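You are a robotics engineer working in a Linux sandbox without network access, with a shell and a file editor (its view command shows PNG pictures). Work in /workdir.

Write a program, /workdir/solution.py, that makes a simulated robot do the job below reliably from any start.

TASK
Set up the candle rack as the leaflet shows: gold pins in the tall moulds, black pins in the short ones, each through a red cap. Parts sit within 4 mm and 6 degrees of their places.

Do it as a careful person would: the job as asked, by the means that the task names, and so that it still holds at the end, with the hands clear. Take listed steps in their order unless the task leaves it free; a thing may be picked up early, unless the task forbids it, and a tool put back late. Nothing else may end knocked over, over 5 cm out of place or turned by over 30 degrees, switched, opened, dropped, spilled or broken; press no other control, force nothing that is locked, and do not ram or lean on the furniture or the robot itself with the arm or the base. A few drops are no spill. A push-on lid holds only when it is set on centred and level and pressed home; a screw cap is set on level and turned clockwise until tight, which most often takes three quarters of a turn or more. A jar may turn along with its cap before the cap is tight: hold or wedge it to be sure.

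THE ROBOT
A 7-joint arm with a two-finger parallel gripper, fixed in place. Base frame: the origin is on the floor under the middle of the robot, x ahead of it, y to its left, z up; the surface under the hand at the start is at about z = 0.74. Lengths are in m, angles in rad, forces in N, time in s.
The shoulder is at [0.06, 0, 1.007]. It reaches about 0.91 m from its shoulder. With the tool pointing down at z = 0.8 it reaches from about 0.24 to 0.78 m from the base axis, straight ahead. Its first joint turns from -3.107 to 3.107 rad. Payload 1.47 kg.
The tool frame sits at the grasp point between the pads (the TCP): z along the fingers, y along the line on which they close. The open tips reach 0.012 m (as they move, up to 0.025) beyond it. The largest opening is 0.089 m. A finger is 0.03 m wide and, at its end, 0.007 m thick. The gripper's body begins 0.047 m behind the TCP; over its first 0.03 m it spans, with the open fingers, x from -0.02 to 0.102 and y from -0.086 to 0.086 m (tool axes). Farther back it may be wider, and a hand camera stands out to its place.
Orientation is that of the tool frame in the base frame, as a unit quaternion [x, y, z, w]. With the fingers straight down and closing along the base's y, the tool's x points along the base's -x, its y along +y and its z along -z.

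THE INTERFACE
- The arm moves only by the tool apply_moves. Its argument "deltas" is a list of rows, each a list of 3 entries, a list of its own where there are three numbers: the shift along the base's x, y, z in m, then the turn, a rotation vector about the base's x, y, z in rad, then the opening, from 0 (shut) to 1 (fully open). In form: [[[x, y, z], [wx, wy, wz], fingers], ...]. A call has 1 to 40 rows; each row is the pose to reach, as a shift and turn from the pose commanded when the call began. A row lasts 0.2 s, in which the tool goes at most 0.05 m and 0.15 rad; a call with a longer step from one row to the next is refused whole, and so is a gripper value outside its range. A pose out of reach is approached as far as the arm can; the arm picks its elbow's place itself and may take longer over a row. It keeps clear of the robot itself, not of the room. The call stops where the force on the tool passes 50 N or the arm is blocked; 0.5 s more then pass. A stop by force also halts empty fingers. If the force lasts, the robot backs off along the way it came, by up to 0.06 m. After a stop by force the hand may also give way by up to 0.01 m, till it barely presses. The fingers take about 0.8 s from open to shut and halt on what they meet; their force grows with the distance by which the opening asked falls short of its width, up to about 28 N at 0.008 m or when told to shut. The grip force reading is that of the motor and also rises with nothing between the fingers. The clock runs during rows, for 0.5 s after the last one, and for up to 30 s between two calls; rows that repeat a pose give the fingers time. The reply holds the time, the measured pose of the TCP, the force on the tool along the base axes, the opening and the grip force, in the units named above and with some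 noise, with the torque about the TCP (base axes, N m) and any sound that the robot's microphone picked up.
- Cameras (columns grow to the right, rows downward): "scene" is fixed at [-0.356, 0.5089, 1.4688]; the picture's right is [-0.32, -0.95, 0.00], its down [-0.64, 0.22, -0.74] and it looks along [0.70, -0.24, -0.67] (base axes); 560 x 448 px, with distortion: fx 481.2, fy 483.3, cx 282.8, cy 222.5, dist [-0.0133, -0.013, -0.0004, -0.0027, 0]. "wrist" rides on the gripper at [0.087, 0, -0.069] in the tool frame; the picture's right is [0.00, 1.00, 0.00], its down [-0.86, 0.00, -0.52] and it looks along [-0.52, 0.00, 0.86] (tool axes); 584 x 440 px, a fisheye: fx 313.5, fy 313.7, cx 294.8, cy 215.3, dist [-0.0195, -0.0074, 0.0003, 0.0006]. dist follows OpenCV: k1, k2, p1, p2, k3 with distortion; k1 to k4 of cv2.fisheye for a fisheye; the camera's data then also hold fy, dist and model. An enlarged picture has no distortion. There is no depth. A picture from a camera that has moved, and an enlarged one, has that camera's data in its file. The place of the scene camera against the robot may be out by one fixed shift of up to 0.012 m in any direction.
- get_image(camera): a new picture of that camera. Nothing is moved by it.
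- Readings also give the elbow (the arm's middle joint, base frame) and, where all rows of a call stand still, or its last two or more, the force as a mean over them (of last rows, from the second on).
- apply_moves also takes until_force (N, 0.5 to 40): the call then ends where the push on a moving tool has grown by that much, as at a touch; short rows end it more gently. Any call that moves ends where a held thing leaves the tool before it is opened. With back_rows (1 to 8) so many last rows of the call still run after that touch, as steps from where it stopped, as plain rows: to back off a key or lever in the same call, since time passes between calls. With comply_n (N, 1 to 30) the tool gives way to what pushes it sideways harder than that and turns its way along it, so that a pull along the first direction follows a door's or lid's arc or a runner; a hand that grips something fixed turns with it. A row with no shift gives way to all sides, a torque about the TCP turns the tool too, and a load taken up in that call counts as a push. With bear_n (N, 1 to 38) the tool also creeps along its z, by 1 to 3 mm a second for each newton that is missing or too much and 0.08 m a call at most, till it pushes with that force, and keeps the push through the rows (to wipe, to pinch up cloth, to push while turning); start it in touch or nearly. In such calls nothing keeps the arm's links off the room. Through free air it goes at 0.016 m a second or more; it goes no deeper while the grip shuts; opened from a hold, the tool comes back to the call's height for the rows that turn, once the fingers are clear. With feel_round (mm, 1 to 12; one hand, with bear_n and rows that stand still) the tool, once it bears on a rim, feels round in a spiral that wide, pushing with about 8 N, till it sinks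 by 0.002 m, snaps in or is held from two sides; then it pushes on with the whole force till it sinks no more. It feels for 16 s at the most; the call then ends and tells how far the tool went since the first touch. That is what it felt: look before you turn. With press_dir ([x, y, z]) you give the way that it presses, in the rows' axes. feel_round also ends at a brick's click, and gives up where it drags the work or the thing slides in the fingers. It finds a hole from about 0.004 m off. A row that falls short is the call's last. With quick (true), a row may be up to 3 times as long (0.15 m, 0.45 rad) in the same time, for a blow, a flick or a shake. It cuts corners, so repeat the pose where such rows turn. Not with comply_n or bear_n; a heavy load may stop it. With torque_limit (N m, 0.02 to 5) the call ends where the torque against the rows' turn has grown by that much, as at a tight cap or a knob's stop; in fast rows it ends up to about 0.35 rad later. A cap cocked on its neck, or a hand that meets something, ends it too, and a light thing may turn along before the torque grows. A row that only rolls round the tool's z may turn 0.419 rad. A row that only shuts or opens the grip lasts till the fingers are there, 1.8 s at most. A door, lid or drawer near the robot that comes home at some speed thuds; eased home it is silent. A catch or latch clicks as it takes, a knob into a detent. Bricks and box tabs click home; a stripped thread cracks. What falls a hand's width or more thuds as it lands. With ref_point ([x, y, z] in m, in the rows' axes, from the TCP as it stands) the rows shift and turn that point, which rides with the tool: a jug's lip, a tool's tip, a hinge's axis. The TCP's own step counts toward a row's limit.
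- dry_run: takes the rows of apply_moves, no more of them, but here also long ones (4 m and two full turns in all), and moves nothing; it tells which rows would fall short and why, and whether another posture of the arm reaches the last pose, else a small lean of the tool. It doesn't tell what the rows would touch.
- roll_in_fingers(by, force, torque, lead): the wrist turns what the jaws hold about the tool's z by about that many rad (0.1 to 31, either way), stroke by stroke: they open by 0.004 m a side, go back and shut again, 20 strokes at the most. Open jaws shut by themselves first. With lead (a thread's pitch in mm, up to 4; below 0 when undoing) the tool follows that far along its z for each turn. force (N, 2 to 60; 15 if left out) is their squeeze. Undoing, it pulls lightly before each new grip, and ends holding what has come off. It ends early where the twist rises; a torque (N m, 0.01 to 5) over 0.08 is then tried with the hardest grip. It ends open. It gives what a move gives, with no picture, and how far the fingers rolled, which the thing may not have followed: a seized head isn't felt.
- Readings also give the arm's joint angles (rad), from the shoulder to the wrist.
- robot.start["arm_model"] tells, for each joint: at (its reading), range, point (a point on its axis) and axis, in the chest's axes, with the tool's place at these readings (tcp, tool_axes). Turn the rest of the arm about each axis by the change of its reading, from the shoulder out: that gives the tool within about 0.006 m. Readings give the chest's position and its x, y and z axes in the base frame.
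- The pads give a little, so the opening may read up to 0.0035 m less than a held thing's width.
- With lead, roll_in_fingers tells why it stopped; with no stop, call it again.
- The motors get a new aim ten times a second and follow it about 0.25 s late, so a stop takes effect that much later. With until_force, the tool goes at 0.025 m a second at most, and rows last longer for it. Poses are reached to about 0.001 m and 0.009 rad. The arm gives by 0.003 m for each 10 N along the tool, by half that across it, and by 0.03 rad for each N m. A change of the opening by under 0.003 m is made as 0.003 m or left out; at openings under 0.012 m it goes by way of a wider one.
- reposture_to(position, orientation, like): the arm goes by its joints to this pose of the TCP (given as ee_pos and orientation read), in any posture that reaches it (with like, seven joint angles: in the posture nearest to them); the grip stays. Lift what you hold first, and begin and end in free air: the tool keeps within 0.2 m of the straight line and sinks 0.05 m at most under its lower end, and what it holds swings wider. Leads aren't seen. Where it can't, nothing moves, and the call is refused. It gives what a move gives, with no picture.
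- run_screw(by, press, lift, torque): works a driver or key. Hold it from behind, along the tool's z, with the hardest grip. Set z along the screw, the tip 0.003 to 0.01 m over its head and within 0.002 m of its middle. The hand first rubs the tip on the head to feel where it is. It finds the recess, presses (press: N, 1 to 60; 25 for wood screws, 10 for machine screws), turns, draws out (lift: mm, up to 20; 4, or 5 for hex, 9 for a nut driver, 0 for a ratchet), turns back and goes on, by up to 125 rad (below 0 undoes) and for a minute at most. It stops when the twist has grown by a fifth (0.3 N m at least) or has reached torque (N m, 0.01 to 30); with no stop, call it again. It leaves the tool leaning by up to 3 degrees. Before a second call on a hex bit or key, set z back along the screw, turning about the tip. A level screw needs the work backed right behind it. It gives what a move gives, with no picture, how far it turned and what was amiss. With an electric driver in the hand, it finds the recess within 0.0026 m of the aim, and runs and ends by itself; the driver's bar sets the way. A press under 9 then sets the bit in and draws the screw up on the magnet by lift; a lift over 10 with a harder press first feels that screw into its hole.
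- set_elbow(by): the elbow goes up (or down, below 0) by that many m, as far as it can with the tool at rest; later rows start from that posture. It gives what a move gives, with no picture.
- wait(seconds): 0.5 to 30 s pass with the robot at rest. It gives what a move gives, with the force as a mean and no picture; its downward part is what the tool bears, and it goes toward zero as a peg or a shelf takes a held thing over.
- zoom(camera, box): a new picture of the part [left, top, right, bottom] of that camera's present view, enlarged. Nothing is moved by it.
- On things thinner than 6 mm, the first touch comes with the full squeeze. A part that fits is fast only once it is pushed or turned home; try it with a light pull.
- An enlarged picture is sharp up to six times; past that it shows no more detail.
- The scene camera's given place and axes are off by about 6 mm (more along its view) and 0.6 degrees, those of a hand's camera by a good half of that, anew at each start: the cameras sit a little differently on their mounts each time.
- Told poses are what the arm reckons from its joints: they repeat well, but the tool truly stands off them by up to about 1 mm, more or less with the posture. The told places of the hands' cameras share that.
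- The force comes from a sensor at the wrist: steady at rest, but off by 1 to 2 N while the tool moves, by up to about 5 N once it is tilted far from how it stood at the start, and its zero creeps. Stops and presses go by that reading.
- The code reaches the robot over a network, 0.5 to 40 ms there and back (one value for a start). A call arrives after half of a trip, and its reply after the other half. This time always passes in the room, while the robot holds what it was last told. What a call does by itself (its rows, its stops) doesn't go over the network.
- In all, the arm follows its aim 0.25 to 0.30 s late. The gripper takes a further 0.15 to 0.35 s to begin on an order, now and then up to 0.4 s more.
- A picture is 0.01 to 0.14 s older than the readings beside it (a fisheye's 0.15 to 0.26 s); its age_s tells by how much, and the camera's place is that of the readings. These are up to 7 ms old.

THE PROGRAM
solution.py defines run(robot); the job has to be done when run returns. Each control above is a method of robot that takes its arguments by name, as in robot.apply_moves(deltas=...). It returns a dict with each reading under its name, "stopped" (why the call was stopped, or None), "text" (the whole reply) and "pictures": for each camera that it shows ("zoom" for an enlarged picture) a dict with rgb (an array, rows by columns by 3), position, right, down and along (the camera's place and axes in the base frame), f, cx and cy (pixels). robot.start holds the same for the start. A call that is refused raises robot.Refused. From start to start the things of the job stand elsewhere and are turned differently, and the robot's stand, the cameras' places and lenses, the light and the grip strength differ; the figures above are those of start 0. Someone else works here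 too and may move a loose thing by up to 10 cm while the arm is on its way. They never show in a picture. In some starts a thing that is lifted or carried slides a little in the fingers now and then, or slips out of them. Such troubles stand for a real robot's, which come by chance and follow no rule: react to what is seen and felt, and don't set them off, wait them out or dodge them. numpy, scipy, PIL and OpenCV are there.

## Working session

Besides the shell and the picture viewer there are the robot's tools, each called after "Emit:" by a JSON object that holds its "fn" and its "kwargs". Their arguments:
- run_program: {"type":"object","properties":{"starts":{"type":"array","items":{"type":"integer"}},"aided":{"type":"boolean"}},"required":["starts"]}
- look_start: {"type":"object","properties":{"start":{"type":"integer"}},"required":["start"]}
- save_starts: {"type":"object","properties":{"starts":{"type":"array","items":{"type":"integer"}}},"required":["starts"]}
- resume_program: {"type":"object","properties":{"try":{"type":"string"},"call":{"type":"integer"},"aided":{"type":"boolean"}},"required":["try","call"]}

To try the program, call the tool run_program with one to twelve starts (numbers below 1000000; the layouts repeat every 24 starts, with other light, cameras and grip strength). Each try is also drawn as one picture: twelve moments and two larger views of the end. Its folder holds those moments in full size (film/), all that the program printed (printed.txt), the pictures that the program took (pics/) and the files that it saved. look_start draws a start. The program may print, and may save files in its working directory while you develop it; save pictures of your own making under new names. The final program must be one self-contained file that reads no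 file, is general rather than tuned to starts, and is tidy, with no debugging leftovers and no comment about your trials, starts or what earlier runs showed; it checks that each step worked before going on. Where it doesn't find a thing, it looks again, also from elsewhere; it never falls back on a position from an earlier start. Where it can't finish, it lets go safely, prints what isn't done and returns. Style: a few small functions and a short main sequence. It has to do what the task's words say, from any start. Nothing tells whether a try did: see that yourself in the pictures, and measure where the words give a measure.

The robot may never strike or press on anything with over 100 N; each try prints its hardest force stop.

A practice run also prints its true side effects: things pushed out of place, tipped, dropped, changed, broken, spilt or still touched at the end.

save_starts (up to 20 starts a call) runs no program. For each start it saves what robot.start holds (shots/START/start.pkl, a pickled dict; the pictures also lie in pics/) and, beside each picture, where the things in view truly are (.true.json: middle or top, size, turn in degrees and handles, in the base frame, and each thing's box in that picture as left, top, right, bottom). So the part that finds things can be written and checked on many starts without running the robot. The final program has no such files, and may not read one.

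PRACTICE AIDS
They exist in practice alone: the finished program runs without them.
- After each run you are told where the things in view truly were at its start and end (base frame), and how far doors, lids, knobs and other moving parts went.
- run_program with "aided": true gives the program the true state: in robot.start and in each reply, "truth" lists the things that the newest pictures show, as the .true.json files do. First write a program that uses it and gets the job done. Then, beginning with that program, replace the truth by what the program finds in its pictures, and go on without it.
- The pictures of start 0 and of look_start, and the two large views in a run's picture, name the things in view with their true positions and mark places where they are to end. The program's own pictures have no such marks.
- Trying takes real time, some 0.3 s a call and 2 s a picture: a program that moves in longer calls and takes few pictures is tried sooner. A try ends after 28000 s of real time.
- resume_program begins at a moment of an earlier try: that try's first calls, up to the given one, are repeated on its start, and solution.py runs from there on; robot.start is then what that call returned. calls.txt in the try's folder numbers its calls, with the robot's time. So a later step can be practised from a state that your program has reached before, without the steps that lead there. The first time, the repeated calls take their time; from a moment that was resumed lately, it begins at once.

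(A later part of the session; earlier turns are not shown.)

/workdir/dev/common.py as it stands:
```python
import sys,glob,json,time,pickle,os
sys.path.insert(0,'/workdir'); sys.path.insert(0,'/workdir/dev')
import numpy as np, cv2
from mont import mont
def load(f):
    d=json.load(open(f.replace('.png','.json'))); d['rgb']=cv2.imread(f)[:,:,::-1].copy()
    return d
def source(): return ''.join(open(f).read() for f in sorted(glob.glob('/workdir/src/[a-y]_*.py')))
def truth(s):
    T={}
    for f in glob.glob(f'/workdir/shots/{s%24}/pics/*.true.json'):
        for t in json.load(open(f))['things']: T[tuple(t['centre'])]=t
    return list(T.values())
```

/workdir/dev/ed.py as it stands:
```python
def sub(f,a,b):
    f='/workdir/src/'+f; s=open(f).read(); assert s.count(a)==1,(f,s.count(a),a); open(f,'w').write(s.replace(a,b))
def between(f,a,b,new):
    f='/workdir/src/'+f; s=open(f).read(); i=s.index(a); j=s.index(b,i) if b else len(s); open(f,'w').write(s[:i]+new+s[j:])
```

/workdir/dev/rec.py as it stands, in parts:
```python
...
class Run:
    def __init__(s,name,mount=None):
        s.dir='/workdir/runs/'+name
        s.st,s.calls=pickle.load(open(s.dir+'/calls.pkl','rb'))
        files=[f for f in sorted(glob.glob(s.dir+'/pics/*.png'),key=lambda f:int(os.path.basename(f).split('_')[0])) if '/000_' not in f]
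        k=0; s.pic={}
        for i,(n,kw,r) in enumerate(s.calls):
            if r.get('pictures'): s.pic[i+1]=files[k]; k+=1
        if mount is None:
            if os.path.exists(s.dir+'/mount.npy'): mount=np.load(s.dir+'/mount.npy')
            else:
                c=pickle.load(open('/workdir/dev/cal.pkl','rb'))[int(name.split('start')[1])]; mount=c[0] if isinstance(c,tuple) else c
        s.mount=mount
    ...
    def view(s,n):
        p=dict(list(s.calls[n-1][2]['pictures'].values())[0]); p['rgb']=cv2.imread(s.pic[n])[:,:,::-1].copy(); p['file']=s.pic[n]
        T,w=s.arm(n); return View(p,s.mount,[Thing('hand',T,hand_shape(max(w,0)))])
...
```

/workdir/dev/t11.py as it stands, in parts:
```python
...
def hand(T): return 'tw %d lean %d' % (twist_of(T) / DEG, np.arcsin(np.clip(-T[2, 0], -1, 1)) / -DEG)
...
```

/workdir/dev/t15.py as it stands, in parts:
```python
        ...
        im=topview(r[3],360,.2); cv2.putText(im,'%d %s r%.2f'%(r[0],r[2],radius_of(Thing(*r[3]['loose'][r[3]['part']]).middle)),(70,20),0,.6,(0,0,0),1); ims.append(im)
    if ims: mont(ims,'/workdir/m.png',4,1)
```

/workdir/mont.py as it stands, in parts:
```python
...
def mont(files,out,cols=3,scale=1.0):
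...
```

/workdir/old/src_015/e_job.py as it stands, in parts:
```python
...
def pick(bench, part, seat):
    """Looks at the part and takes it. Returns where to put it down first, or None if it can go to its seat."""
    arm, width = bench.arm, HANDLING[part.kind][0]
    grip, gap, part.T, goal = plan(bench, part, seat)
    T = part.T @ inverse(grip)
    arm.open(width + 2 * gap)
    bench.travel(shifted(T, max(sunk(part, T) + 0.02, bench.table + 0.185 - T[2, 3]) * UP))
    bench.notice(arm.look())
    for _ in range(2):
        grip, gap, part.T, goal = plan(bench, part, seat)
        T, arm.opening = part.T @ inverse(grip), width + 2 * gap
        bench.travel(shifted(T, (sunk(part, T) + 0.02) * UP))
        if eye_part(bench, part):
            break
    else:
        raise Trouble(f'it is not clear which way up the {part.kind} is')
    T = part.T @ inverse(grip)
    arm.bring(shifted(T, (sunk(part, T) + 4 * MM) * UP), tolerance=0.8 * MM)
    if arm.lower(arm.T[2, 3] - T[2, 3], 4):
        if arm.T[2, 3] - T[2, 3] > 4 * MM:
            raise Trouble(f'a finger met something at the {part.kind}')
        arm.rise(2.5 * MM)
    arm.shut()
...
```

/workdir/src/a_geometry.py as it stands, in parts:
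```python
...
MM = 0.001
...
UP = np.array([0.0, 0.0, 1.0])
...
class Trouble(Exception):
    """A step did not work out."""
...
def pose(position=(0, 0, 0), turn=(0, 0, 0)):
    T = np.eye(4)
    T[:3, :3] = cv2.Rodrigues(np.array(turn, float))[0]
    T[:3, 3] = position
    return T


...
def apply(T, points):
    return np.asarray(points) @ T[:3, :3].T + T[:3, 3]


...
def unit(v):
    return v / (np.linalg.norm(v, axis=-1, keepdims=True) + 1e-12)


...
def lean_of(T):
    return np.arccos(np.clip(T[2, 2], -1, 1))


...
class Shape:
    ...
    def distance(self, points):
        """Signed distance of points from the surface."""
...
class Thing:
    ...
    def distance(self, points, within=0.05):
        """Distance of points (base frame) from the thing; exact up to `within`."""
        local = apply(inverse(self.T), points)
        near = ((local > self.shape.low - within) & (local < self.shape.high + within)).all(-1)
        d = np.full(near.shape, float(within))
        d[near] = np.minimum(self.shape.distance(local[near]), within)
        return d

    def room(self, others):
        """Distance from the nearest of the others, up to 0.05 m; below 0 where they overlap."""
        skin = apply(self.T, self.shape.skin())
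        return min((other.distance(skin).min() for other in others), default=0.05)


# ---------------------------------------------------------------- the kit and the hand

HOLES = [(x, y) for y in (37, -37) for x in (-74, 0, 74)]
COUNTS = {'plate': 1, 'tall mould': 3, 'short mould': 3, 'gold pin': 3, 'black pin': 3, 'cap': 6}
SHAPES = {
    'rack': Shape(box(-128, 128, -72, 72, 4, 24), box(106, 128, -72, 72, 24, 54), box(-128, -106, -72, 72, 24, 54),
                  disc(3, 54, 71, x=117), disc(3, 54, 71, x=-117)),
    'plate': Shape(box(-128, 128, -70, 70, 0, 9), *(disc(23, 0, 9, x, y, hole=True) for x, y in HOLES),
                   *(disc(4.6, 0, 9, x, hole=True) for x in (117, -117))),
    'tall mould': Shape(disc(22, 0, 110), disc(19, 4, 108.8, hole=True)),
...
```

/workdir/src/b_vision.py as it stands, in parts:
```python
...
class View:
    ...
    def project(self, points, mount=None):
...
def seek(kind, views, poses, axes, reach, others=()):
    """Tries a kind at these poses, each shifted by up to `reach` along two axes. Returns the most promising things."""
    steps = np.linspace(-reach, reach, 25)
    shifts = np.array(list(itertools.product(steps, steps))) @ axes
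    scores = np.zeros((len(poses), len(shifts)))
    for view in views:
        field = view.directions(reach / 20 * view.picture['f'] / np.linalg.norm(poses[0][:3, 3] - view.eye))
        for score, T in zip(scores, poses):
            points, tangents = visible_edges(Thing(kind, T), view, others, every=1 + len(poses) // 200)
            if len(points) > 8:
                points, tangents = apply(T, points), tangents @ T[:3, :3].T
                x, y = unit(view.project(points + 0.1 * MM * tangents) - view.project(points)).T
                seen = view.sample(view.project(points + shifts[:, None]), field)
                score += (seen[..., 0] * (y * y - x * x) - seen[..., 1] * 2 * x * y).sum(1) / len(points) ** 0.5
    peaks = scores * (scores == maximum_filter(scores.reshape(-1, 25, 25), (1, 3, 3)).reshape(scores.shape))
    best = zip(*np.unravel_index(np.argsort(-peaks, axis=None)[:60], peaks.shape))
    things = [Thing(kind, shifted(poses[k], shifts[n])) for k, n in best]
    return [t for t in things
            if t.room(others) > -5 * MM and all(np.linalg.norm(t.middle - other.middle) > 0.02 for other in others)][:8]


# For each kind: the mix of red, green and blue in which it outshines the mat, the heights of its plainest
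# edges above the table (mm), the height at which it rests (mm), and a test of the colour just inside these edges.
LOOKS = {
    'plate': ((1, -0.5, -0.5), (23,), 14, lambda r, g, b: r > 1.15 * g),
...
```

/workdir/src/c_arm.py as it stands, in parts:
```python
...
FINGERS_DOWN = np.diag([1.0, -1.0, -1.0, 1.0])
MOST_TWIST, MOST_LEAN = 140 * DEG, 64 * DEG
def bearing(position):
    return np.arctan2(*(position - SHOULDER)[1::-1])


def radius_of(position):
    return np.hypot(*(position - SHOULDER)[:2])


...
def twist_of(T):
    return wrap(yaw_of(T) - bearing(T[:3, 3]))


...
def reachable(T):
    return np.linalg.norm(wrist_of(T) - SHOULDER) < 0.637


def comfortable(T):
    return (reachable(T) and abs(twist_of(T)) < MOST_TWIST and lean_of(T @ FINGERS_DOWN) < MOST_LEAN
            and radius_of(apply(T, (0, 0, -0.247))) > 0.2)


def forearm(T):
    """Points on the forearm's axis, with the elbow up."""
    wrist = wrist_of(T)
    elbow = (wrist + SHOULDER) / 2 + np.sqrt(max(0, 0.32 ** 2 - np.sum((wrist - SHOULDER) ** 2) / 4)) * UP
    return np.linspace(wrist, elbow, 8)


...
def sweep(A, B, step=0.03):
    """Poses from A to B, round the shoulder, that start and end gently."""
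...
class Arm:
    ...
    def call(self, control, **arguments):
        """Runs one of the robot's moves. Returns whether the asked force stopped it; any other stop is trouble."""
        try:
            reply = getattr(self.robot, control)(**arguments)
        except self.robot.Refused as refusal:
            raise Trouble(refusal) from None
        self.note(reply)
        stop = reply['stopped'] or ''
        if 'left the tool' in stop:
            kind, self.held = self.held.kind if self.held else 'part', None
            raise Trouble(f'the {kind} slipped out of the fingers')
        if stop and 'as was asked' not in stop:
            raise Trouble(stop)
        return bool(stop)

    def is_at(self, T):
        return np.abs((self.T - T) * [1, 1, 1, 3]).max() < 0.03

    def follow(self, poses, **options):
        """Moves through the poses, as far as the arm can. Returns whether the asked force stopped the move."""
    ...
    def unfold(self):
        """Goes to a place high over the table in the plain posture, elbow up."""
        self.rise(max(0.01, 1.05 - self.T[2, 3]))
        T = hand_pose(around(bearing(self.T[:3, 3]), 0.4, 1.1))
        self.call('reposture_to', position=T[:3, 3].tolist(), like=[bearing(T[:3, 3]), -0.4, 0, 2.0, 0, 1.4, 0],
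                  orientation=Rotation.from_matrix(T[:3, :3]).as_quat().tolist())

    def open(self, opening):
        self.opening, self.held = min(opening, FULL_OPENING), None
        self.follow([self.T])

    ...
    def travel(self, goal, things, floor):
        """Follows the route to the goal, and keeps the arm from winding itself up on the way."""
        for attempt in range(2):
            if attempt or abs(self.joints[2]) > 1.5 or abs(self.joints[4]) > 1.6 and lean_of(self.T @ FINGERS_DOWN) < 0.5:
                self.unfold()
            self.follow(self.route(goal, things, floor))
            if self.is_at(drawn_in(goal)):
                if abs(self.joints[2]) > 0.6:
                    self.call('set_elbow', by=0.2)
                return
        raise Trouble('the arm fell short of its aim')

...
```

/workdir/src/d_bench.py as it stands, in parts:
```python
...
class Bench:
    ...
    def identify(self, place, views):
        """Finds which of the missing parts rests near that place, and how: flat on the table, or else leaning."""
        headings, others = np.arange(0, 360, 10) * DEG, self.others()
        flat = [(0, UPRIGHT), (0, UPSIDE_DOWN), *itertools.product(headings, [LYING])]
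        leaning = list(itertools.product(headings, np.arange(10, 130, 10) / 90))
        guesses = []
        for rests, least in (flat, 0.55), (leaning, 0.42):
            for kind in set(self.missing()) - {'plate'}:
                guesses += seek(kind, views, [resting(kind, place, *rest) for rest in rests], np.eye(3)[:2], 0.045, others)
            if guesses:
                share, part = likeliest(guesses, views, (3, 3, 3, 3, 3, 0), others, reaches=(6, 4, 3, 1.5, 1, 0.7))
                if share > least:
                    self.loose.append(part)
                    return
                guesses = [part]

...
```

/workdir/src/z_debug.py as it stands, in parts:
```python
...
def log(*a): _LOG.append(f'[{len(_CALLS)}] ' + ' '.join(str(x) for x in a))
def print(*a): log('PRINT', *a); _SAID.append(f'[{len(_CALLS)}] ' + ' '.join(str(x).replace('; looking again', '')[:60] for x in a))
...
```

```bash
cd /workdir; for s in 4 2 31; do echo "== $s"; grep -E "PRINT|held.* to |surveyed; missing \['|ROOM" runs/017_start$s/log.txt | grep -v pretend| sed 's/PRINT //; s/, /,/g; s/\.0//g' | cut -c1-90 | awk '{k=$0; sub(/^\[[0-9]+\] */,"",k); if(k!=p) print; p=k}' | head -30; done; echo; grep -h -A4 "pretend" runs/017_*/log.txt | grep is_seated | awk '{print $4,$5,$6}' | tr '\n' ';'; cd dev; python3 - <<'E'
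from ed import *
sub('c_arm.py',"if abs(self.joints[2]) > 0.6:","if abs(self.joints[2]) > 0.4:")
sub('c_arm.py','''        except self.robot.Refused as refusal:
            raise Trouble(refusal) from None
''','''        except self.robot.Refused:
            return False
''')
sub('c_arm.py','''        """Runs one of the robot's moves. Returns whether the asked force stopped it; any other stop is trouble."""''',
'''        """Runs a move, unless it is refused. Returns whether the asked force stopped it; any other stop is trouble."""''')
sub('c_arm.py','''        self.call('reposture_to', position=T[:3, 3].tolist(), like=[bearing(T[:3, 3]), -0.4, 0, 2.0, 0, 1.4, 0],
                  orientation=Rotation.from_matrix(T[:3, :3]).as_quat().tolist())
''','''        for _ in range(2):
            self.call('reposture_to', position=T[:3, 3].tolist(), like=[bearing(T[:3, 3]), -0.4, 0, 2.0, 0, 1.4, 0],
                      orientation=Rotation.from_matrix(T[:3, :3]).as_quat().tolist())
            if self.is_at(T):
                return
            self.follow(sweep(self.T, T))
''')
between('c_arm.py',"def comfortable(T):","def forearm(",'''def comfortable(T):
    lean = lean_of(T @ FINGERS_DOWN)
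    return (reachable(T) and abs(twist_of(T)) < MOST_TWIST and lean < MOST_LEAN
            and radius_of(apply(T, (0, 0, -0.247))) > 0.2 + 0.15 * np.sin(lean))


''')
sub('a_geometry.py','''        return min((other.distance(skin).min() for other in others), default=0.05)
''','''        return min((other.distance(skin).min() for other in others), default=0.05)

    def is_apart_from(self, others):
        """Whether it neither cuts into one of the others nor is one of them over again."""
        return self.room(others) > -5 * MM and all(np.linalg.norm(self.middle - t.middle) > 0.025 for t in others)
''')
between('b_vision.py',"    return [t for t in things\n","\n\n# For each kind: the mix","    return [t for t in things if t.is_apart_from(others)][:8]\n")
sub('d_bench.py',"if share > least:\n                    self.loose","if share > least and part.is_apart_from(others):\n                    self.loose")
E
```

```text
== 4
[66] dropped tall mould
[140]  held twist 26 lean 0 w 0436 to [462,510] posture 1 twist 119 lean 0
[154]  held twist -62 lean 45 w 0432 to [407,514] posture 0 twist 77 lean -42
[178] dropped tall mould
[217]  held twist 3 lean 47 w 0432 to [413,485] posture 0 twist 65 lean -42
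[261] dropped short mould
[343]  held twist 4 lean -29 w 0432 to [597,310] posture 0 twist 0 lean 60
[358]  held twist 0 lean 54 w 0432 to [483,452] posture 1 twist 57 lean -35
[371]  held twist 61 lean 47 w 0432 to [520,445] posture 0 twist 75 lean -41
[394] dropped short mould
[435]  held twist -14 lean 46 w 0436 to [520,445] posture 0 twist 75 lean -41
[526] dropped black pin
[639]  held twist 15 lean -1 w 0036 to [668,-314] posture 1 twist 120 lean 0
[650] the black pin is not where it was
[688]  held twist -85 lean 48 w 004 to [645,-260] posture 0 twist 81 lean -51
[712] dropped black pin
== 2
[51] dropped plate
[153] dropped tall mould
[190]  held twist 7 lean 0 w 0435 to [368,479] posture 1 twist 116 lean 0
[203]  held twist -62 lean 47 w 0432 to [332,512] posture 0 twist 56 lean -42
[218]  held twist -1 lean 55 w 044 to [284,411] posture 1 twist 27 lean -34
[230]  held twist 32 lean 47 w 0432 to [332,512] posture 0 twist 57 lean -42
[333] dropped gold pin
[388]  held twist -3 lean 31 w 004 to [360,565] posture 0 twist -1 lean 31
[417]  held twist -13 lean 0 w 0035 to [631,64] posture 1 twist 120 lean 0
[430]  held twist -60 lean 48 w 004 to [588,112] posture 0 twist -100 lean -49
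[454] dropped gold pin
[492]  held twist -6 lean 0 w 0035 to [608,174] posture 1 twist -123 lean 0
[505]  held twist 58 lean 48 w 004 to [588,112] posture 0 twist -100 lean -48
[582] dropped black pin
[608]  held twist -5 lean 23 w 004 to [657,63] posture 0 twist -6 lean 23
[662] dropped cap
== 31
[176] dropped short mould
[215]  held twist 110 lean 42 w 0433 to [580,406] posture 0 twist 80 lean -41
[302] dropped gold pin
[341]  held twist -9 lean 0 w 0036 to [569,-458] posture 1 twist 0 lean 0
[352]  held twist 0 lean 48 w 004 to [521,-415] posture 0 twist -76 lean -48
[392] dropped black pin
[512]  held twist 4 lean 51 w 004 to [448,-282] posture 0 twist 5 lean -44
[553]  held twist -4 lean 0 w 0036 to [488,-534] posture 1 twist 120 lean 0
[567]  held twist -59 lean 48 w 004 to [502,-490] posture 0 twist -84 lean -52
[590] dropped black pin
[716] dropped cap
[766]  held twist 1 lean 55 w 0512 to [547,321] posture 1 twist -58 lean -34
[779]  held twist -62 lean 59 w 0517 to [541,324] posture 0 twist -19 lean -30

plate q0.92 d;tall mould q0.79;tall mould q0.72;cap q0.95 d;short mould q0.77;black pin q0.63;short mould q0.93;black pin q0.70;cap q0.92 d;cap q0.94 d;tall mould q0.74;tall mould q0.80;
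```

```bash
cd /workdir; grep -h "L_identify.*mould.*q0.[4-9]" runs/017_start{4,2,6,31,9}/log.txt | sed 's/, /,/g; s/d \[[^a]*at/at/' | cut -c1-130; cat > dev/t16.py <<'E'
from rec import *
import re
CASES=[]
for name in sorted(glob.glob('/workdir/runs/01[567]_*')):
    name=os.path.basename(name); R=None
    for l in open('/workdir/runs/'+name+'/log.txt'):
        m=re.match(r'\[(\d+)\]  fit L_identify (\w+ mould) q(\S+) .* at (\[.*?\]) axis (\[.*?\])',l)
        if m and float(m[3])>.5:
            p,ax=np.array(eval(m[4]))*MM,np.array(eval(m[5]))
            if abs(ax[2])<.2 and p[2]<.78 and not any(c[0]==name and np.linalg.norm(c[3].middle-p)<.01 for c in CASES):
                R=R or Run(name); n=int(m[1]); kind=m[2]
                vs=[R.view(k) for k in R.pic if k<=n][-3:] if 0 else [R.view(k) for k in [k for k in R.pic if k<=n][-3:]]
                t=Thing(kind,pose(p,np.arctan2(ax[1],ax[0])*UP)@pose(turn=(0,np.pi/2,0))@pose(-SHAPES[kind].high[2]/2*UP))
                CASES.append((name,n,vs,t))
pickle.dump([(a,b,[(v.picture,v.mount,v.hand[0].T) for v in vs],t.kind,t.T) for a,b,vs,t in CASES],open('lying.pkl','wb'))
ims=[]
for name,n,vs,t in CASES:
    row=[]
    for z,s in ((t.shape.high[2],1),(0,-1)):
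        c=apply(t.T,z*UP); v=max(vs,key=lambda v:s*unit(v.eye-c)@t.T[:3,2]); px=v.project(c).astype(int)
        im=cv2.getRectSubPix(v.picture['rgb'][:,:,::-1].copy(),(110,110),tuple(map(float,px))); im=cv2.resize(im,(150,150)); cv2.putText(im,'%s %.2f'%('top' if s>0 else 'base',s*unit(v.eye-c)@t.T[:3,2]),(2,12),0,.45,(0,255,255),1); row.append(im)
    im=np.hstack(row); cv2.putText(im,f'{len(ims)} {name[:3]}/{name[9:]} {n}',(2,145),0,.45,(0,255,255),1); ims.append(im)
mont(ims,'/workdir/m.png',5,1); print(len(ims))
E
cd dev; python3 t16.py
```

```text
[97]  fit L_identify tall mould q0.69 m120 at [337.2,628.0,761.3] axis [-0.06,1.0,0.0] rival tall mould m112
[207]  fit L_identify tall mould q0.64 m109 at [330.6,408.7,761.3] axis [-0.5,-0.86,-0.0] rival tall mould m102
[290]  fit L_identify short mould q0.57 m69 at [528.2,225.8,761.4] axis [0.87,0.5,0.01] rival short mould m37
[428]  fit L_identify short mould q0.57 m64 at [471.5,417.2,759.8] axis [-0.86,-0.51,0.03] rival short mould m64
[183]  fit L_identify tall mould q0.57 m76 at [291.1,556.5,761.2] axis [0.25,0.97,0.0] rival tall mould m43
[200]  fit L_identify short mould q0.60 m83 at [267.5,222.6,761.6] axis [0.69,0.72,0.01] rival short mould m44
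[265]  fit L_identify short mould q0.59 m72 at [555.8,368.9,760.0] axis [1.0,0.01,0.03] rival short mould m51
[273]  fit L_identify short mould q0.56 m68 at [267.4,222.6,761.1] axis [0.69,0.72,0.0] rival short mould m42
[206]  fit L_identify short mould q0.63 m86 at [616.7,389.4,760.9] axis [0.56,-0.83,0.03] rival short mould m73
[111]  fit L_identify tall mould q0.49 m39 at [464.7,188.3,759.3] axis [-0.71,-0.71,0.02] rival tall mould m35
[111]  fit L_identify tall mould q0.49 m39 at [464.7,188.3,759.3] axis [-0.71,-0.71,0.02] rival tall mould m35
22
```

View /workdir/m.png

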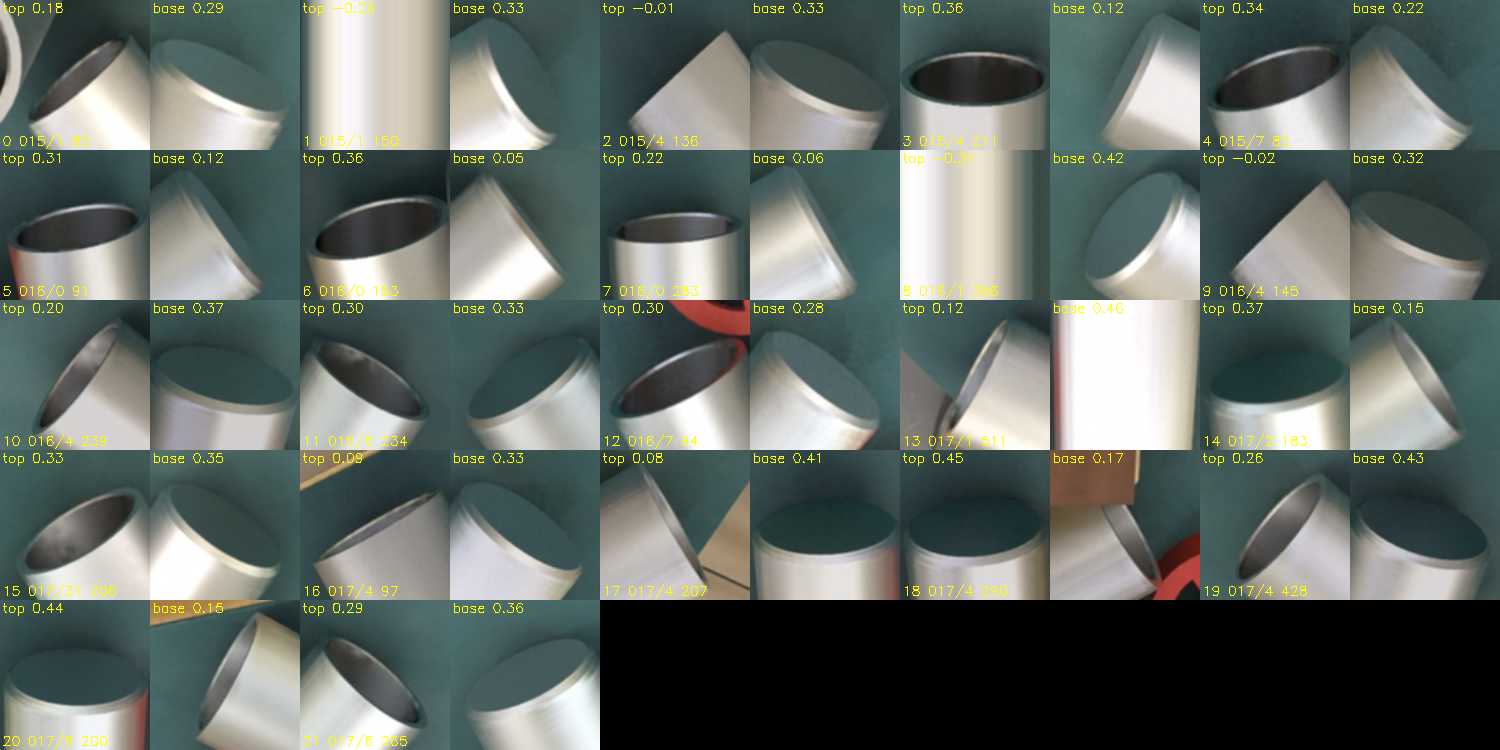

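```bash
cd /workdir; ls; wc -l src/*; cat src/a_geometry.py src/b_vision.py
```

```text
dev
lay.py
lg.sh
m.png
m2.png
m3.png
mk.sh
mont.py
old
pics
probelib.py
runs
shots
solution.py
src
start0
  192 src/a_geometry.py
  286 src/b_vision.py
  209 src/c_arm.py
  171 src/d_bench.py
  370 src/e_job.py
   92 src/z_debug.py
 1320 total
"""Sets up the candle rack: plate, moulds, pins and caps, in the order of the leaflet.

Things are found and measured by fitting their edges in pictures of the wrist camera.
A pose is a 4 x 4 matrix; a thing's own frame has its origin in the middle of its underside.
"""
import contextlib
import itertools

import cv2
import numpy as np
from scipy.ndimage import maximum_filter
from scipy.spatial.transform import Rotation

MM = 0.001
DEG = np.pi / 180
UP = np.array([0.0, 0.0, 1.0])
UPRIGHT, LYING, UPSIDE_DOWN = range(3)


class Trouble(Exception):
    """A step did not work out."""


# ---------------------------------------------------------------- geometry

def pose(position=(0, 0, 0), turn=(0, 0, 0)):
    T = np.eye(4)
    T[:3, :3] = cv2.Rodrigues(np.array(turn, float))[0]
    T[:3, 3] = position
    return T


def shifted(T, by):
    return pose(by) @ T


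def apply(T, points):
    return np.asarray(points) @ T[:3, :3].T + T[:3, 3]


def inverse(T):
    return np.linalg.inv(T)


def unit(v):
    return v / (np.linalg.norm(v, axis=-1, keepdims=True) + 1e-12)


def wrap(angle):
    return (angle + np.pi) % (2 * np.pi) - np.pi


def yaw_of(T):
    return np.arctan2(T[1, 0], T[0, 0])


def facing(T, yaw):
    """The pose, or the same half a turn round, whichever is nearer to that yaw."""
    return T if np.cos(yaw_of(T) - yaw) > 0 else T @ pose(turn=np.pi * UP)


def lean_of(T):
    return np.arccos(np.clip(T[2, 2], -1, 1))


def posture_of(T):
    """UPRIGHT, LYING or UPSIDE_DOWN."""
    return round(lean_of(T) / (90 * DEG))


def is_aslant(T):
    return abs(T[2, 2]) < np.cos(8 * DEG)


def apart(A, B):
    """Level distance between two poses."""
    return np.linalg.norm(A[:2, 3] - B[:2, 3])


def box(x0, x1, y0, y1, z0, z1):
    return [(x0 + x1) / 2, (y0 + y1) / 2, (z0 + z1) / 2,
            abs(x1 - x0) / 2, abs(y1 - y0) / 2, (z1 - z0) / 2, 0, 0]


def disc(radius, z0, z1, x=0, y=0, hole=False):
    return [x, y, (z0 + z1) / 2, radius, radius, (z1 - z0) / 2, 1, hole]


class Shape:
    """Upright boxes and discs, less holes (given in mm), and the level edges that they have."""

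    def __init__(self, *parts):
        parts = np.array(parts, float)
        self.centres, self.halves = parts[:, :3] * MM, parts[:, 3:6] * MM
        self.round, self.hole = parts[:, 6] > 0, parts[:, 7] > 0
        self.low = (self.centres - self.halves).min(0)
        self.high = (self.centres + self.halves).max(0)
        outlines = [self._outline(k, side) for k in range(len(parts)) for side in (1, -1)]
        self.points, self.normals, self.on_top = (np.concatenate(a) for a in zip(*outlines))

    def _outline(self, k, side):
        a, b, c = self.halves[k]
        if self.round[k]:
            angles = np.linspace(0, 2 * np.pi, int(12 + a / MM * 2), endpoint=False)
            normals = np.stack([np.cos(angles), np.sin(angles), 0 * angles], 1)
            points = a * normals
        else:
            xs, ys = (np.linspace(4 * MM - h, h - 4 * MM, int(2 + h / MM / 3)) for h in (a, b))
            rows = [(x, s * b, 0, 0, s, 0) for s in (1, -1) for x in xs]
            rows += [(s * a, y, 0, s, 0, 0) for s in (1, -1) for y in ys]
            points, normals = np.hsplit(np.array(rows), 2)
        return (points + self.centres[k] + side * c * UP, -normals if self.hole[k] else normals,
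                np.full(len(points), side > 0))

    def distance(self, points):
        """Signed distance of points from the surface."""
        q = np.abs(points[..., None, :] - self.centres)
        e = q - self.halves
        e[..., self.round, 0] = np.hypot(q[..., 0], q[..., 1])[..., self.round] - self.halves[self.round, 0]
        e[..., self.round, 1] = -1
        e[..., self.hole, 2] -= 2 * MM
        d = np.linalg.norm(np.maximum(e, 0), axis=-1) + np.minimum(e.max(-1), 0)
        return np.maximum(d[..., ~self.hole].min(-1), -d[..., self.hole].min(-1, initial=1))

    def skin(self, spacing=7 * MM):
        """Points spread over the surface."""
        clouds = []
        for centre, half, is_round in zip(*(a[~self.hole] for a in (self.centres, self.halves, self.round))):
            grid = np.array(list(itertools.product(*(np.linspace(-1, 1, int(2 + 2 * h / spacing)) for h in half))))
            grid = grid[np.abs(grid).max(1) == 1]
            if is_round:
                grid[:, :2] /= np.maximum(1, np.hypot(grid[:, :1], grid[:, 1:2]))
            clouds.append(centre + grid * half)
        return np.concatenate(clouds)


class Thing:
    def __init__(self, kind, T, shape=None):
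        self.kind, self.T, self.shape = kind, T, shape or SHAPES[kind]

    @property
    def middle(self):
        return apply(self.T, (self.shape.low + self.shape.high) / 2)

    @property
    def top(self):
        return apply(self.T, self.shape.points)[:, 2].max()

    def distance(self, points, within=0.05):
        """Distance of points (base frame) from the thing; exact up to `within`."""
        local = apply(inverse(self.T), points)
        near = ((local > self.shape.low - within) & (local < self.shape.high + within)).all(-1)
        d = np.full(near.shape, float(within))
        d[near] = np.minimum(self.shape.distance(local[near]), within)
        return d

    def room(self, others):
        """Distance from the nearest of the others, up to 0.05 m; below 0 where they overlap."""
        skin = apply(self.T, self.shape.skin())
        return min((other.distance(skin).min() for other in others), default=0.05)

    def is_apart_from(self, others):
        """Whether it neither cuts into one of the others nor is one of them over again."""
        return self.room(others) > -5 * MM and all(np.linalg.norm(self.middle - t.middle) > 0.025 for t in others)


# ---------------------------------------------------------------- the kit and the hand

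HOLES = [(x, y) for y in (37, -37) for x in (-74, 0, 74)]
COUNTS = {'plate': 1, 'tall mould': 3, 'short mould': 3, 'gold pin': 3, 'black pin': 3, 'cap': 6}
SHAPES = {
    'rack': Shape(box(-128, 128, -72, 72, 4, 24), box(106, 128, -72, 72, 24, 54), box(-128, -106, -72, 72, 24, 54),
                  disc(3, 54, 71, x=117), disc(3, 54, 71, x=-117)),
    'plate': Shape(box(-128, 128, -70, 70, 0, 9), *(disc(23, 0, 9, x, y, hole=True) for x, y in HOLES),
                   *(disc(4.6, 0, 9, x, hole=True) for x in (117, -117))),
    'tall mould': Shape(disc(22, 0, 110), disc(19, 4, 108.8, hole=True)),
    'short mould': Shape(disc(22, 0, 72), disc(19, 4, 70.8, hole=True)),
    'gold pin': Shape(disc(18, 0, 3), disc(2, 3, 130)),
    'black pin': Shape(disc(18, 0, 3), disc(2, 3, 92)),
    'cap': Shape(disc(26, 0, 13), disc(19, 9, 13, hole=True), disc(23, 0, 7, hole=True)),
    'trestle': Shape(box(-44, -30, -60, 60, -14, 0), box(30, 44, -60, 60, -14, 0), box(-59, 59, -6, 6, -14, 0)),
    'leaflet': Shape(*(box(-212, 212, 0.5 * z, 200, z, z + 20) for z in range(0, 300, 20))),
    'patch': Shape(disc(90, 0, 40)),
}


def resting(kind, place, heading, posture):
    """The pose of a part with its middle over that place, tipped toward the heading; between two postures it leans."""
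    shape = SHAPES[kind]
    droop = np.arctan2(shape.high[0] - 2 * MM, shape.high[2]) if 'pin' in kind and posture == LYING else 0
    T = pose(place, heading * UP) @ pose(turn=(0, posture * 90 * DEG + droop, 0)) @ pose(-shape.high[2] / 2 * UP)
    return shifted(T, (place[2] - apply(T, shape.points)[:, 2].min()) * UP)


def fingertip(opening):
    """How far the fingertips reach beyond the TCP at that opening."""
    return np.interp(opening / MM, [0, 18, 36, 49, 58, 71, 89], [24, 24.7, 23.9, 22.4, 20.9, 18.2, 12]) * MM


def hand_shape(opening):
    """The gripper and its camera in the tool frame."""
    pad, tip = opening / 2 / MM, fingertip(opening) / MM
    finger = [(15, 7, 13, 0), (15, 13, 36, 13), (13, 21, 52, 36), (9, 34, 62, 46), (8, 48 - pad / 8, 95, 56)]
    return Shape(*(box(-x, x, s * pad, s * (pad + y), tip - back, tip - front)
                   for x, y, back, front in finger for s in (1, -1)),
                 box(-23, 23, -50, 50, -85, -47), box(-40, 40, -52, 52, -230, -85),
                 box(-56, -30, -18, 18, -130, -78), box(71, 103, -12, 12, -88, -54), box(40, 80, -6, 6, -125, -80))


# ---------------------------------------------------------------- vision

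class View:
    """A picture, its camera, and what of the robot stands in it. `mount` corrects the camera's told pose."""

    def __init__(self, picture, mount, hand=()):
        self.picture, self.mount, self.hand = picture, mount, list(hand)
        self.image = cv2.GaussianBlur(picture['rgb'].astype(np.float32), (0, 0), 0.8)
        self.told = pose(picture['position'])
        self.told[:3, :3] = Rotation.from_matrix(np.transpose([picture[k] for k in ('right', 'down', 'along')])).as_matrix()

    @property
    def eye(self):
        return (self.told @ self.mount)[:3, 3]

    def project(self, points, mount=None):
        q = apply(inverse(self.told @ (self.mount if mount is None else mount)), points)
        if self.picture.get('model') == 'fisheye':
            r = np.hypot(q[..., 0], q[..., 1]) + 1e-9
            angle = np.minimum(np.arctan2(r, q[..., 2]), 1.5)
            scale = angle * np.polyval([*self.picture['dist'][::-1], 1], angle ** 2) / r
        else:
            scale = 1 / np.maximum(q[..., 2], MM)
        f = self.picture['f']
        return q[..., :2] * scale[..., None] * [f, self.picture.get('fy', f)] + [self.picture['cx'], self.picture['cy']]

    def sample(self, pixels, image=None):
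        pixels = pixels.astype(np.float32)
        return cv2.remap(self.image if image is None else image, pixels[..., 0], pixels[..., 1],
                         cv2.INTER_LINEAR, borderMode=cv2.BORDER_REPLICATE)

    def frames(self, points):
        pixels = self.project(points)
        return ((pixels > 4) & (pixels < np.array(self.image.shape[1::-1]) - 5)).all(-1)

    def sees(self, points, others=(), own=None, margin=MM):
        """Which points lie in the picture, hidden neither by the hand, nor by others, nor by their own thing."""
        seen, ways = self.frames(points), unit(self.eye - points)
        lengths = np.linalg.norm(points - self.eye, axis=1, keepdims=True) - 0.04
        steps = np.minimum(np.arange(2.5 * MM, lengths.max(initial=0.01), MM + margin), lengths)[..., None]
        for thing, gap in [(t, margin) for t in (*self.hand, *others)] + [(own, -0.1 * MM)] * bool(own):
            size = np.linalg.norm(thing.shape.high - thing.shape.low) / 2 + gap
            near = seen & (np.linalg.norm(np.cross(thing.middle - points, ways), axis=1) < size)
            seen[near] = thing.distance(points[near, None] + ways[near, None] * steps[near], 2 * margin).min(1) > gap
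        return seen

    def colour(self, points):
        return np.median(self.sample(self.project(points)[None])[0], axis=0)

    def directions(self, blur):
        """The direction of the picture's edges, as a doubled angle, spread over so many pixels."""
        down, right = np.gradient(self.image, axis=(0, 1))
        field = np.dstack([(right ** 2 - down ** 2).sum(-1), 2 * (right * down).sum(-1)])
        return cv2.GaussianBlur(field / (np.linalg.norm(field, axis=-1, keepdims=True) + 30), (0, 0), blur)

    def edges_near(self, points, tangents, reach):
        """The picture's edges within `reach` (m) of a model's: their pixels and normals, and which were found."""
        pixels = self.project(points)
        along = unit(self.project(points + 0.1 * MM * tangents) - pixels)
        across = along[:, ::-1] * [1, -1]
        span = max(2.0, reach * self.picture['f'] / np.linalg.norm(points.mean(0) - self.eye))
        steps = np.arange(-np.ceil(span) - 2, np.ceil(span) + 2.1, 0.5)
        line = pixels[:, None] + steps[:, None] * across[:, None]
        profile = sum(self.sample(line + k * along[:, None]) for k in (-2, -1, 0, 1, 2)) / 5
        slope = np.linalg.norm(profile[:, 2:] - profile[:, :-2], axis=-1)
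        before, middle, after, steps = slope[:, :-2], slope[:, 1:-1], slope[:, 2:], steps[2:-2]
        peaks = middle * (middle >= before) * (middle > after)
        best = np.arange(len(points)), (peaks * np.exp(-(steps / span) ** 2)).argmax(1)
        bend = np.minimum(before[best] - 2 * middle[best] + after[best], -1e-6)
        offset = steps[best[1]] + np.clip(0.25 * (before[best] - after[best]) / bend, -0.5, 0.5)
        return pixels + offset[:, None] * across, across, peaks[best] > 2.5


def visible_edges(thing, view, others, every=1):
    """Points and tangents, in the thing's frame, of those of its edges and flanks that the view shows."""
    shape = thing.shape
    eye = apply(inverse(thing.T), view.eye)
    ways = unit(eye - shape.points)
    keep = (shape.on_top == (ways[:, 2] > 0)) | ((shape.normals * ways).sum(1) > 0.05)
    points, tangents = shape.points[keep], np.cross(UP, shape.normals[keep])
    for k in np.flatnonzero(shape.round & ~shape.hole & (shape.halves[:, 2] > 0.02)):
        (radius, _, half), level = shape.halves[k], (eye - shape.centres[k]) * [1, 1, 0]
        angle = np.arccos(min(1, radius / np.linalg.norm(level)))
        flanks = [shape.centres[k] + radius * apply(pose(turn=side * angle * UP), unit(level)) + z * UP
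                  for side in (1, -1) for z in np.arange(2 * MM - half, half - 4 * MM, 4 * MM)]
        points, tangents = np.vstack([points, flanks]), np.vstack([tangents, [UP] * len(flanks)])
    seen = view.sees(apply(thing.T, points[::every]), others, thing)
    return points[::every][seen], tangents[::every][seen]


def solve(residuals, count, scale):
    """Robust least squares; the unknowns are in units of their prior spread."""
    x = np.zeros(count)
    r0 = residuals(x)
    J = np.stack([(residuals(0.01 * e) - r0) / 0.01 for e in np.eye(count)], 1)
    for _ in range(12):
        weight = 0.1 / scale ** 2 / (1 + ((r0 + J @ x) / scale) ** 2) ** 2
        x = -np.linalg.solve(J.T * weight @ J + np.eye(count), J.T * weight @ r0)
    return x


def fit(thing, views, spread, others=(), reaches=(3, 1.5, 0.7, 0.4), mount_spread=(0,) * 6):
    """Moves a thing (by about `spread`: mm and degrees in its own frame) till its edges lie on those in the views.

    With a mount_spread the camera's mount is fitted too. Returns which of its edge points match.
    """
    spreads = np.array([*spread, *mount_spread]) * np.tile([MM] * 3 + [DEG] * 3, 2)
    free = np.flatnonzero(spreads)
    models = [(view, *visible_edges(thing, view, others)) for view in views]
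    models = [model for model in models if len(model[1]) > 8]
    if not models:
        return np.array([False])
    mount, top = views[0].mount, thing.shape.high[2] * UP

    def changes(x):
        d = np.zeros(12)
        d[free] = x * spreads[free]
        return thing.T @ pose(top + d[:3], d[3:6]) @ pose(-top), mount @ pose(d[6:9], d[9:])

    def residuals(x):
        T, M = changes(x)
        return np.concatenate([np.where(found, ((view.project(apply(T, points), M) - pixels) * across).sum(1), 1e3)
                               for (view, points, _), (pixels, across, found) in zip(models, matches)])

    for reach in reaches:
        matches = [view.edges_near(apply(thing.T, points), tangents @ thing.T[:3, :3].T, reach * MM)
                   for view, points, tangents in models]
        pixel = np.mean([np.linalg.norm(thing.T[:3, 3] - view.eye) / view.picture['f'] for view, _, _ in models])
        scale = max(0.7, 0.5 * reach * MM / pixel)
        thing.T, mount[:] = changes(solve(residuals, len(free), scale))
    return np.abs(residuals(np.zeros(len(free)))) < max(0.8, 0.35 * MM / pixel)


def likeliest(things, views, spread, others=(), **options):
    """Fits each of the things and returns the one that explains the views best, after the share of it that matches."""
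    matches, thing = max(((fit(thing, views, spread, others, **options), thing) for thing in things),
                         key=lambda pair: (pair[0] - 0.4).sum())
    return matches.sum() / (len(matches) + 10), thing


def seek(kind, views, poses, axes, reach, others=()):
    """Tries a kind at these poses, each shifted by up to `reach` along two axes. Returns the most promising things."""
    steps = np.linspace(-reach, reach, 25)
    shifts = np.array(list(itertools.product(steps, steps))) @ axes
    scores = np.zeros((len(poses), len(shifts)))
    for view in views:
        field = view.directions(reach / 20 * view.picture['f'] / np.linalg.norm(poses[0][:3, 3] - view.eye))
        for score, T in zip(scores, poses):
            points, tangents = visible_edges(Thing(kind, T), view, others, every=1 + len(poses) // 200)
            if len(points) > 8:
                points, tangents = apply(T, points), tangents @ T[:3, :3].T
                x, y = unit(view.project(points + 0.1 * MM * tangents) - view.project(points)).T
                seen = view.sample(view.project(points + shifts[:, None]), field)
                score += (seen[..., 0] * (y * y - x * x) - seen[..., 1] * 2 * x * y).sum(1) / len(points) ** 0.5
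    peaks = scores * (scores == maximum_filter(scores.reshape(-1, 25, 25), (1, 3, 3)).reshape(scores.shape))
    best = zip(*np.unravel_index(np.argsort(-peaks, axis=None)[:60], peaks.shape))
    things = [Thing(kind, shifted(poses[k], shifts[n])) for k, n in best]
    return [t for t in things if t.is_apart_from(others)][:8]


# For each kind: the mix of red, green and blue in which it outshines the mat, the heights of its plainest
# edges above the table (mm), the height at which it rests (mm), and a test of the colour just inside these edges.
LOOKS = {
    'plate': ((1, -0.5, -0.5), (23,), 14, lambda r, g, b: r > 1.15 * g),
    'rack': ((1, 0, 0), (24, 54), 0, lambda r, g, b: r > 1.2 * b),
    'leaflet': ((0.3, 0, 0.7), (0,), 0, lambda r, g, b: min(r, b) > 0.75 * g > 60),
    'tall mould': ((1, 0, 0), (110,), 0, lambda r, g, b: r < 1.4 * g and b > 0.7 * g),
    'short mould': ((1, 0, 0), (72,), 0, lambda r, g, b: r < 1.4 * g and b > 0.7 * g),
    'gold pin': ((1, 0, -0.5), (3,), 0, lambda r, g, b: b < 0.6 * g and r < 1.8 * g),
    'black pin': ((1.5, -2, 0), (3,), 0, lambda r, g, b: 0.75 * g < r < 1.35 * g and 0.75 * g < b < 110),
    'cap': ((1, -0.5, -0.5), (13,), 0, lambda r, g, b: r > 1.7 * g),
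}


def level_grid(centre, z, span, step):
    axis = np.arange(-span, span, step)
    return np.stack(np.meshgrid(centre[0] + axis, centre[1] + axis, [z]), -1)[:, :, 0]


def spot(kind, views, table, centre, span, step, yaws=(0.0,), count=1):
    """Slides a kind's outline over the views, as seen from above. Returns the best (score, thing) pairs."""
    tint, heights, rest, _ = LOOKS[kind]
    shape, contrast = SHAPES[kind], 30 if kind == 'leaflet' else 8
    grid = level_grid(centre, table, span, step)
    fields, outlines = [], []
    for height in heights:
        plane, field, cover = grid + height * MM * UP, 0, 0
        for view in views:
            framed = view.frames(plane)[..., None]
            tinted = cv2.GaussianBlur(view.picture['rgb'] @ np.float32(tint), (0, 0), step / (3 * MM))
            flat = cv2.GaussianBlur(view.sample(view.project(plane), tinted), (0, 0), 0.6)
            slope = np.stack(np.gradient(flat)[::-1], -1) * framed
            field, cover = field + slope / np.sqrt((slope ** 2).sum(-1, keepdims=True) + contrast ** 2), cover + framed
        fields.append(np.float32(field / np.maximum(1, cover)))
        level = (np.abs(shape.points[:, 2] - (height - rest) * MM) < 1.5 * MM) & (shape.on_top == (height > 0))
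        level &= shape.distance(shape.points + MM * (2 * UP - shape.normals)) > 0 if height else shape.points[:, 1] == 0
        outlines.append((shape.points[level], shape.normals[level]))
    radius = int(np.hypot(*shape.high[:2]) / step) + 2
    scores = np.zeros((len(yaws), *grid.shape[:2]), np.float32)
    for score, yaw in zip(scores, yaws):
        turn = pose(turn=yaw * UP)
        for field, (points, normals) in zip(fields, outlines):
            kernel = np.zeros((2 * radius + 1, 2 * radius + 1, 2), np.float32)
            columns, rows = (np.rint(apply(turn, points)[:, :2] / step).astype(int) + radius).T
            np.add.at(kernel, (rows, columns), -apply(turn, normals)[:, :2] / sum(len(p) for p, _ in outlines))
            score += sum(cv2.filter2D(field[..., k], -1, kernel[..., k], borderType=cv2.BORDER_CONSTANT) for k in (0, 1))
    best, found = scores.max(0), []
    for _ in range(count):
        at = np.unravel_index(best.argmax(), best.shape)
        found.append((best[at], Thing(kind, pose(grid[at] + rest * MM * UP, yaws[scores[:, at[0], at[1]].argmax()] * UP))))
        cv2.circle(best, (int(at[1]), int(at[0])), int(0.02 / step), -1, -1)
    return found


def spot_parts(views, table, known, least=0.6):
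    """The moulds, pins and caps that stand on the table in these views, apart from the known things."""
    candidates = [(score, part, view) for kind in COUNTS if kind != 'plate' for view in views
                  for score, part in spot(kind, [view], table, view.eye, 0.39, 1.5 * MM, count=COUNTS[kind] + 3)
                  if score > least]
    parts = []
    for score, part, view in sorted(candidates, key=lambda c: -c[0]):
        colour_fits, shape = LOOKS[part.kind][3], part.shape
        rim = shape.on_top & (np.hypot(*shape.points.T[:2]) > shape.high[0] - 0.1 * MM)
        inset = 1.5 * MM if 'mould' in part.kind else 3.5 * MM
        face = apply(part.T, shape.points[rim] - inset * shape.normals[rim])
        if (all(apart(part.T, other.T) > 0.03 for other in parts) and colour_fits(*view.colour(face))
                and view.sees(face, known + parts).mean() > 0.6
                and all(other.distance(face).min() > 0 for other in known)):
            fit(part, [view], (2, 2, 0, 0, 0, 0), known + parts, reaches=(1.5, 1))
            parts.append(part)
    return parts


def tealness(image):
    return (image[..., 1:].min(-1) - image[..., 0]) / (image.sum(-1) + 20)


def off_mat(view):
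    """Which pixels do not show the teal mat."""
    teal, light = tealness(view.image), view.image.sum(-1)
    usual = cv2.medianBlur(np.uint8(light / 3), 15) * 3.0
    return np.uint8((teal < 0.45 * np.median(teal[teal > 0.04])) | (light < 0.7 * usual))


def mat_outline(views, grid):
    """The polygon round all points of the grid that show as mat."""
    shown = sum(view.frames(grid) & (view.sample(view.project(grid), off_mat(view)) == 0) for view in views)
    wide = cv2.morphologyEx(np.uint8(shown > 0), cv2.MORPH_OPEN, np.ones((9, 9)))
    return cv2.convexHull(np.float32(grid[wide > 0][:, :2]))


def depth_in(outline, points):
    return np.array([cv2.pointPolygonTest(outline, (x, y), True) for x, y in points[:, :2]])


def strays(views, grid, outline, known):
    """The places where something that is not known hides the mat, the largest first."""
    hides, shows = np.zeros((2, *grid.shape[:2]), int)
    inside = depth_in(outline, grid.reshape(-1, 3)).reshape(hides.shape) > 0.015
    for view in views:
        framed = inside & view.frames(grid) & (np.linalg.norm(grid - view.eye, axis=-1) < 0.6)
        off = framed & (view.sample(view.project(grid), off_mat(view)) > 0)
        unknown = off.copy()
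        unknown[off] = view.sees(grid[off], known, margin=0.01)
        unknown = cv2.dilate(np.uint8(unknown), np.ones((5, 5))) > 0
        hides, shows = hides + unknown, shows + (framed & ~off & ~unknown)
    count, labels = cv2.connectedComponents(np.uint8((hides > 1) & (hides > shows)))
    blobs = sorted((grid[labels == k] for k in range(1, count)), key=len, reverse=True)
    return [blob.mean(0) for blob in blobs if len(blob) > 30]
```

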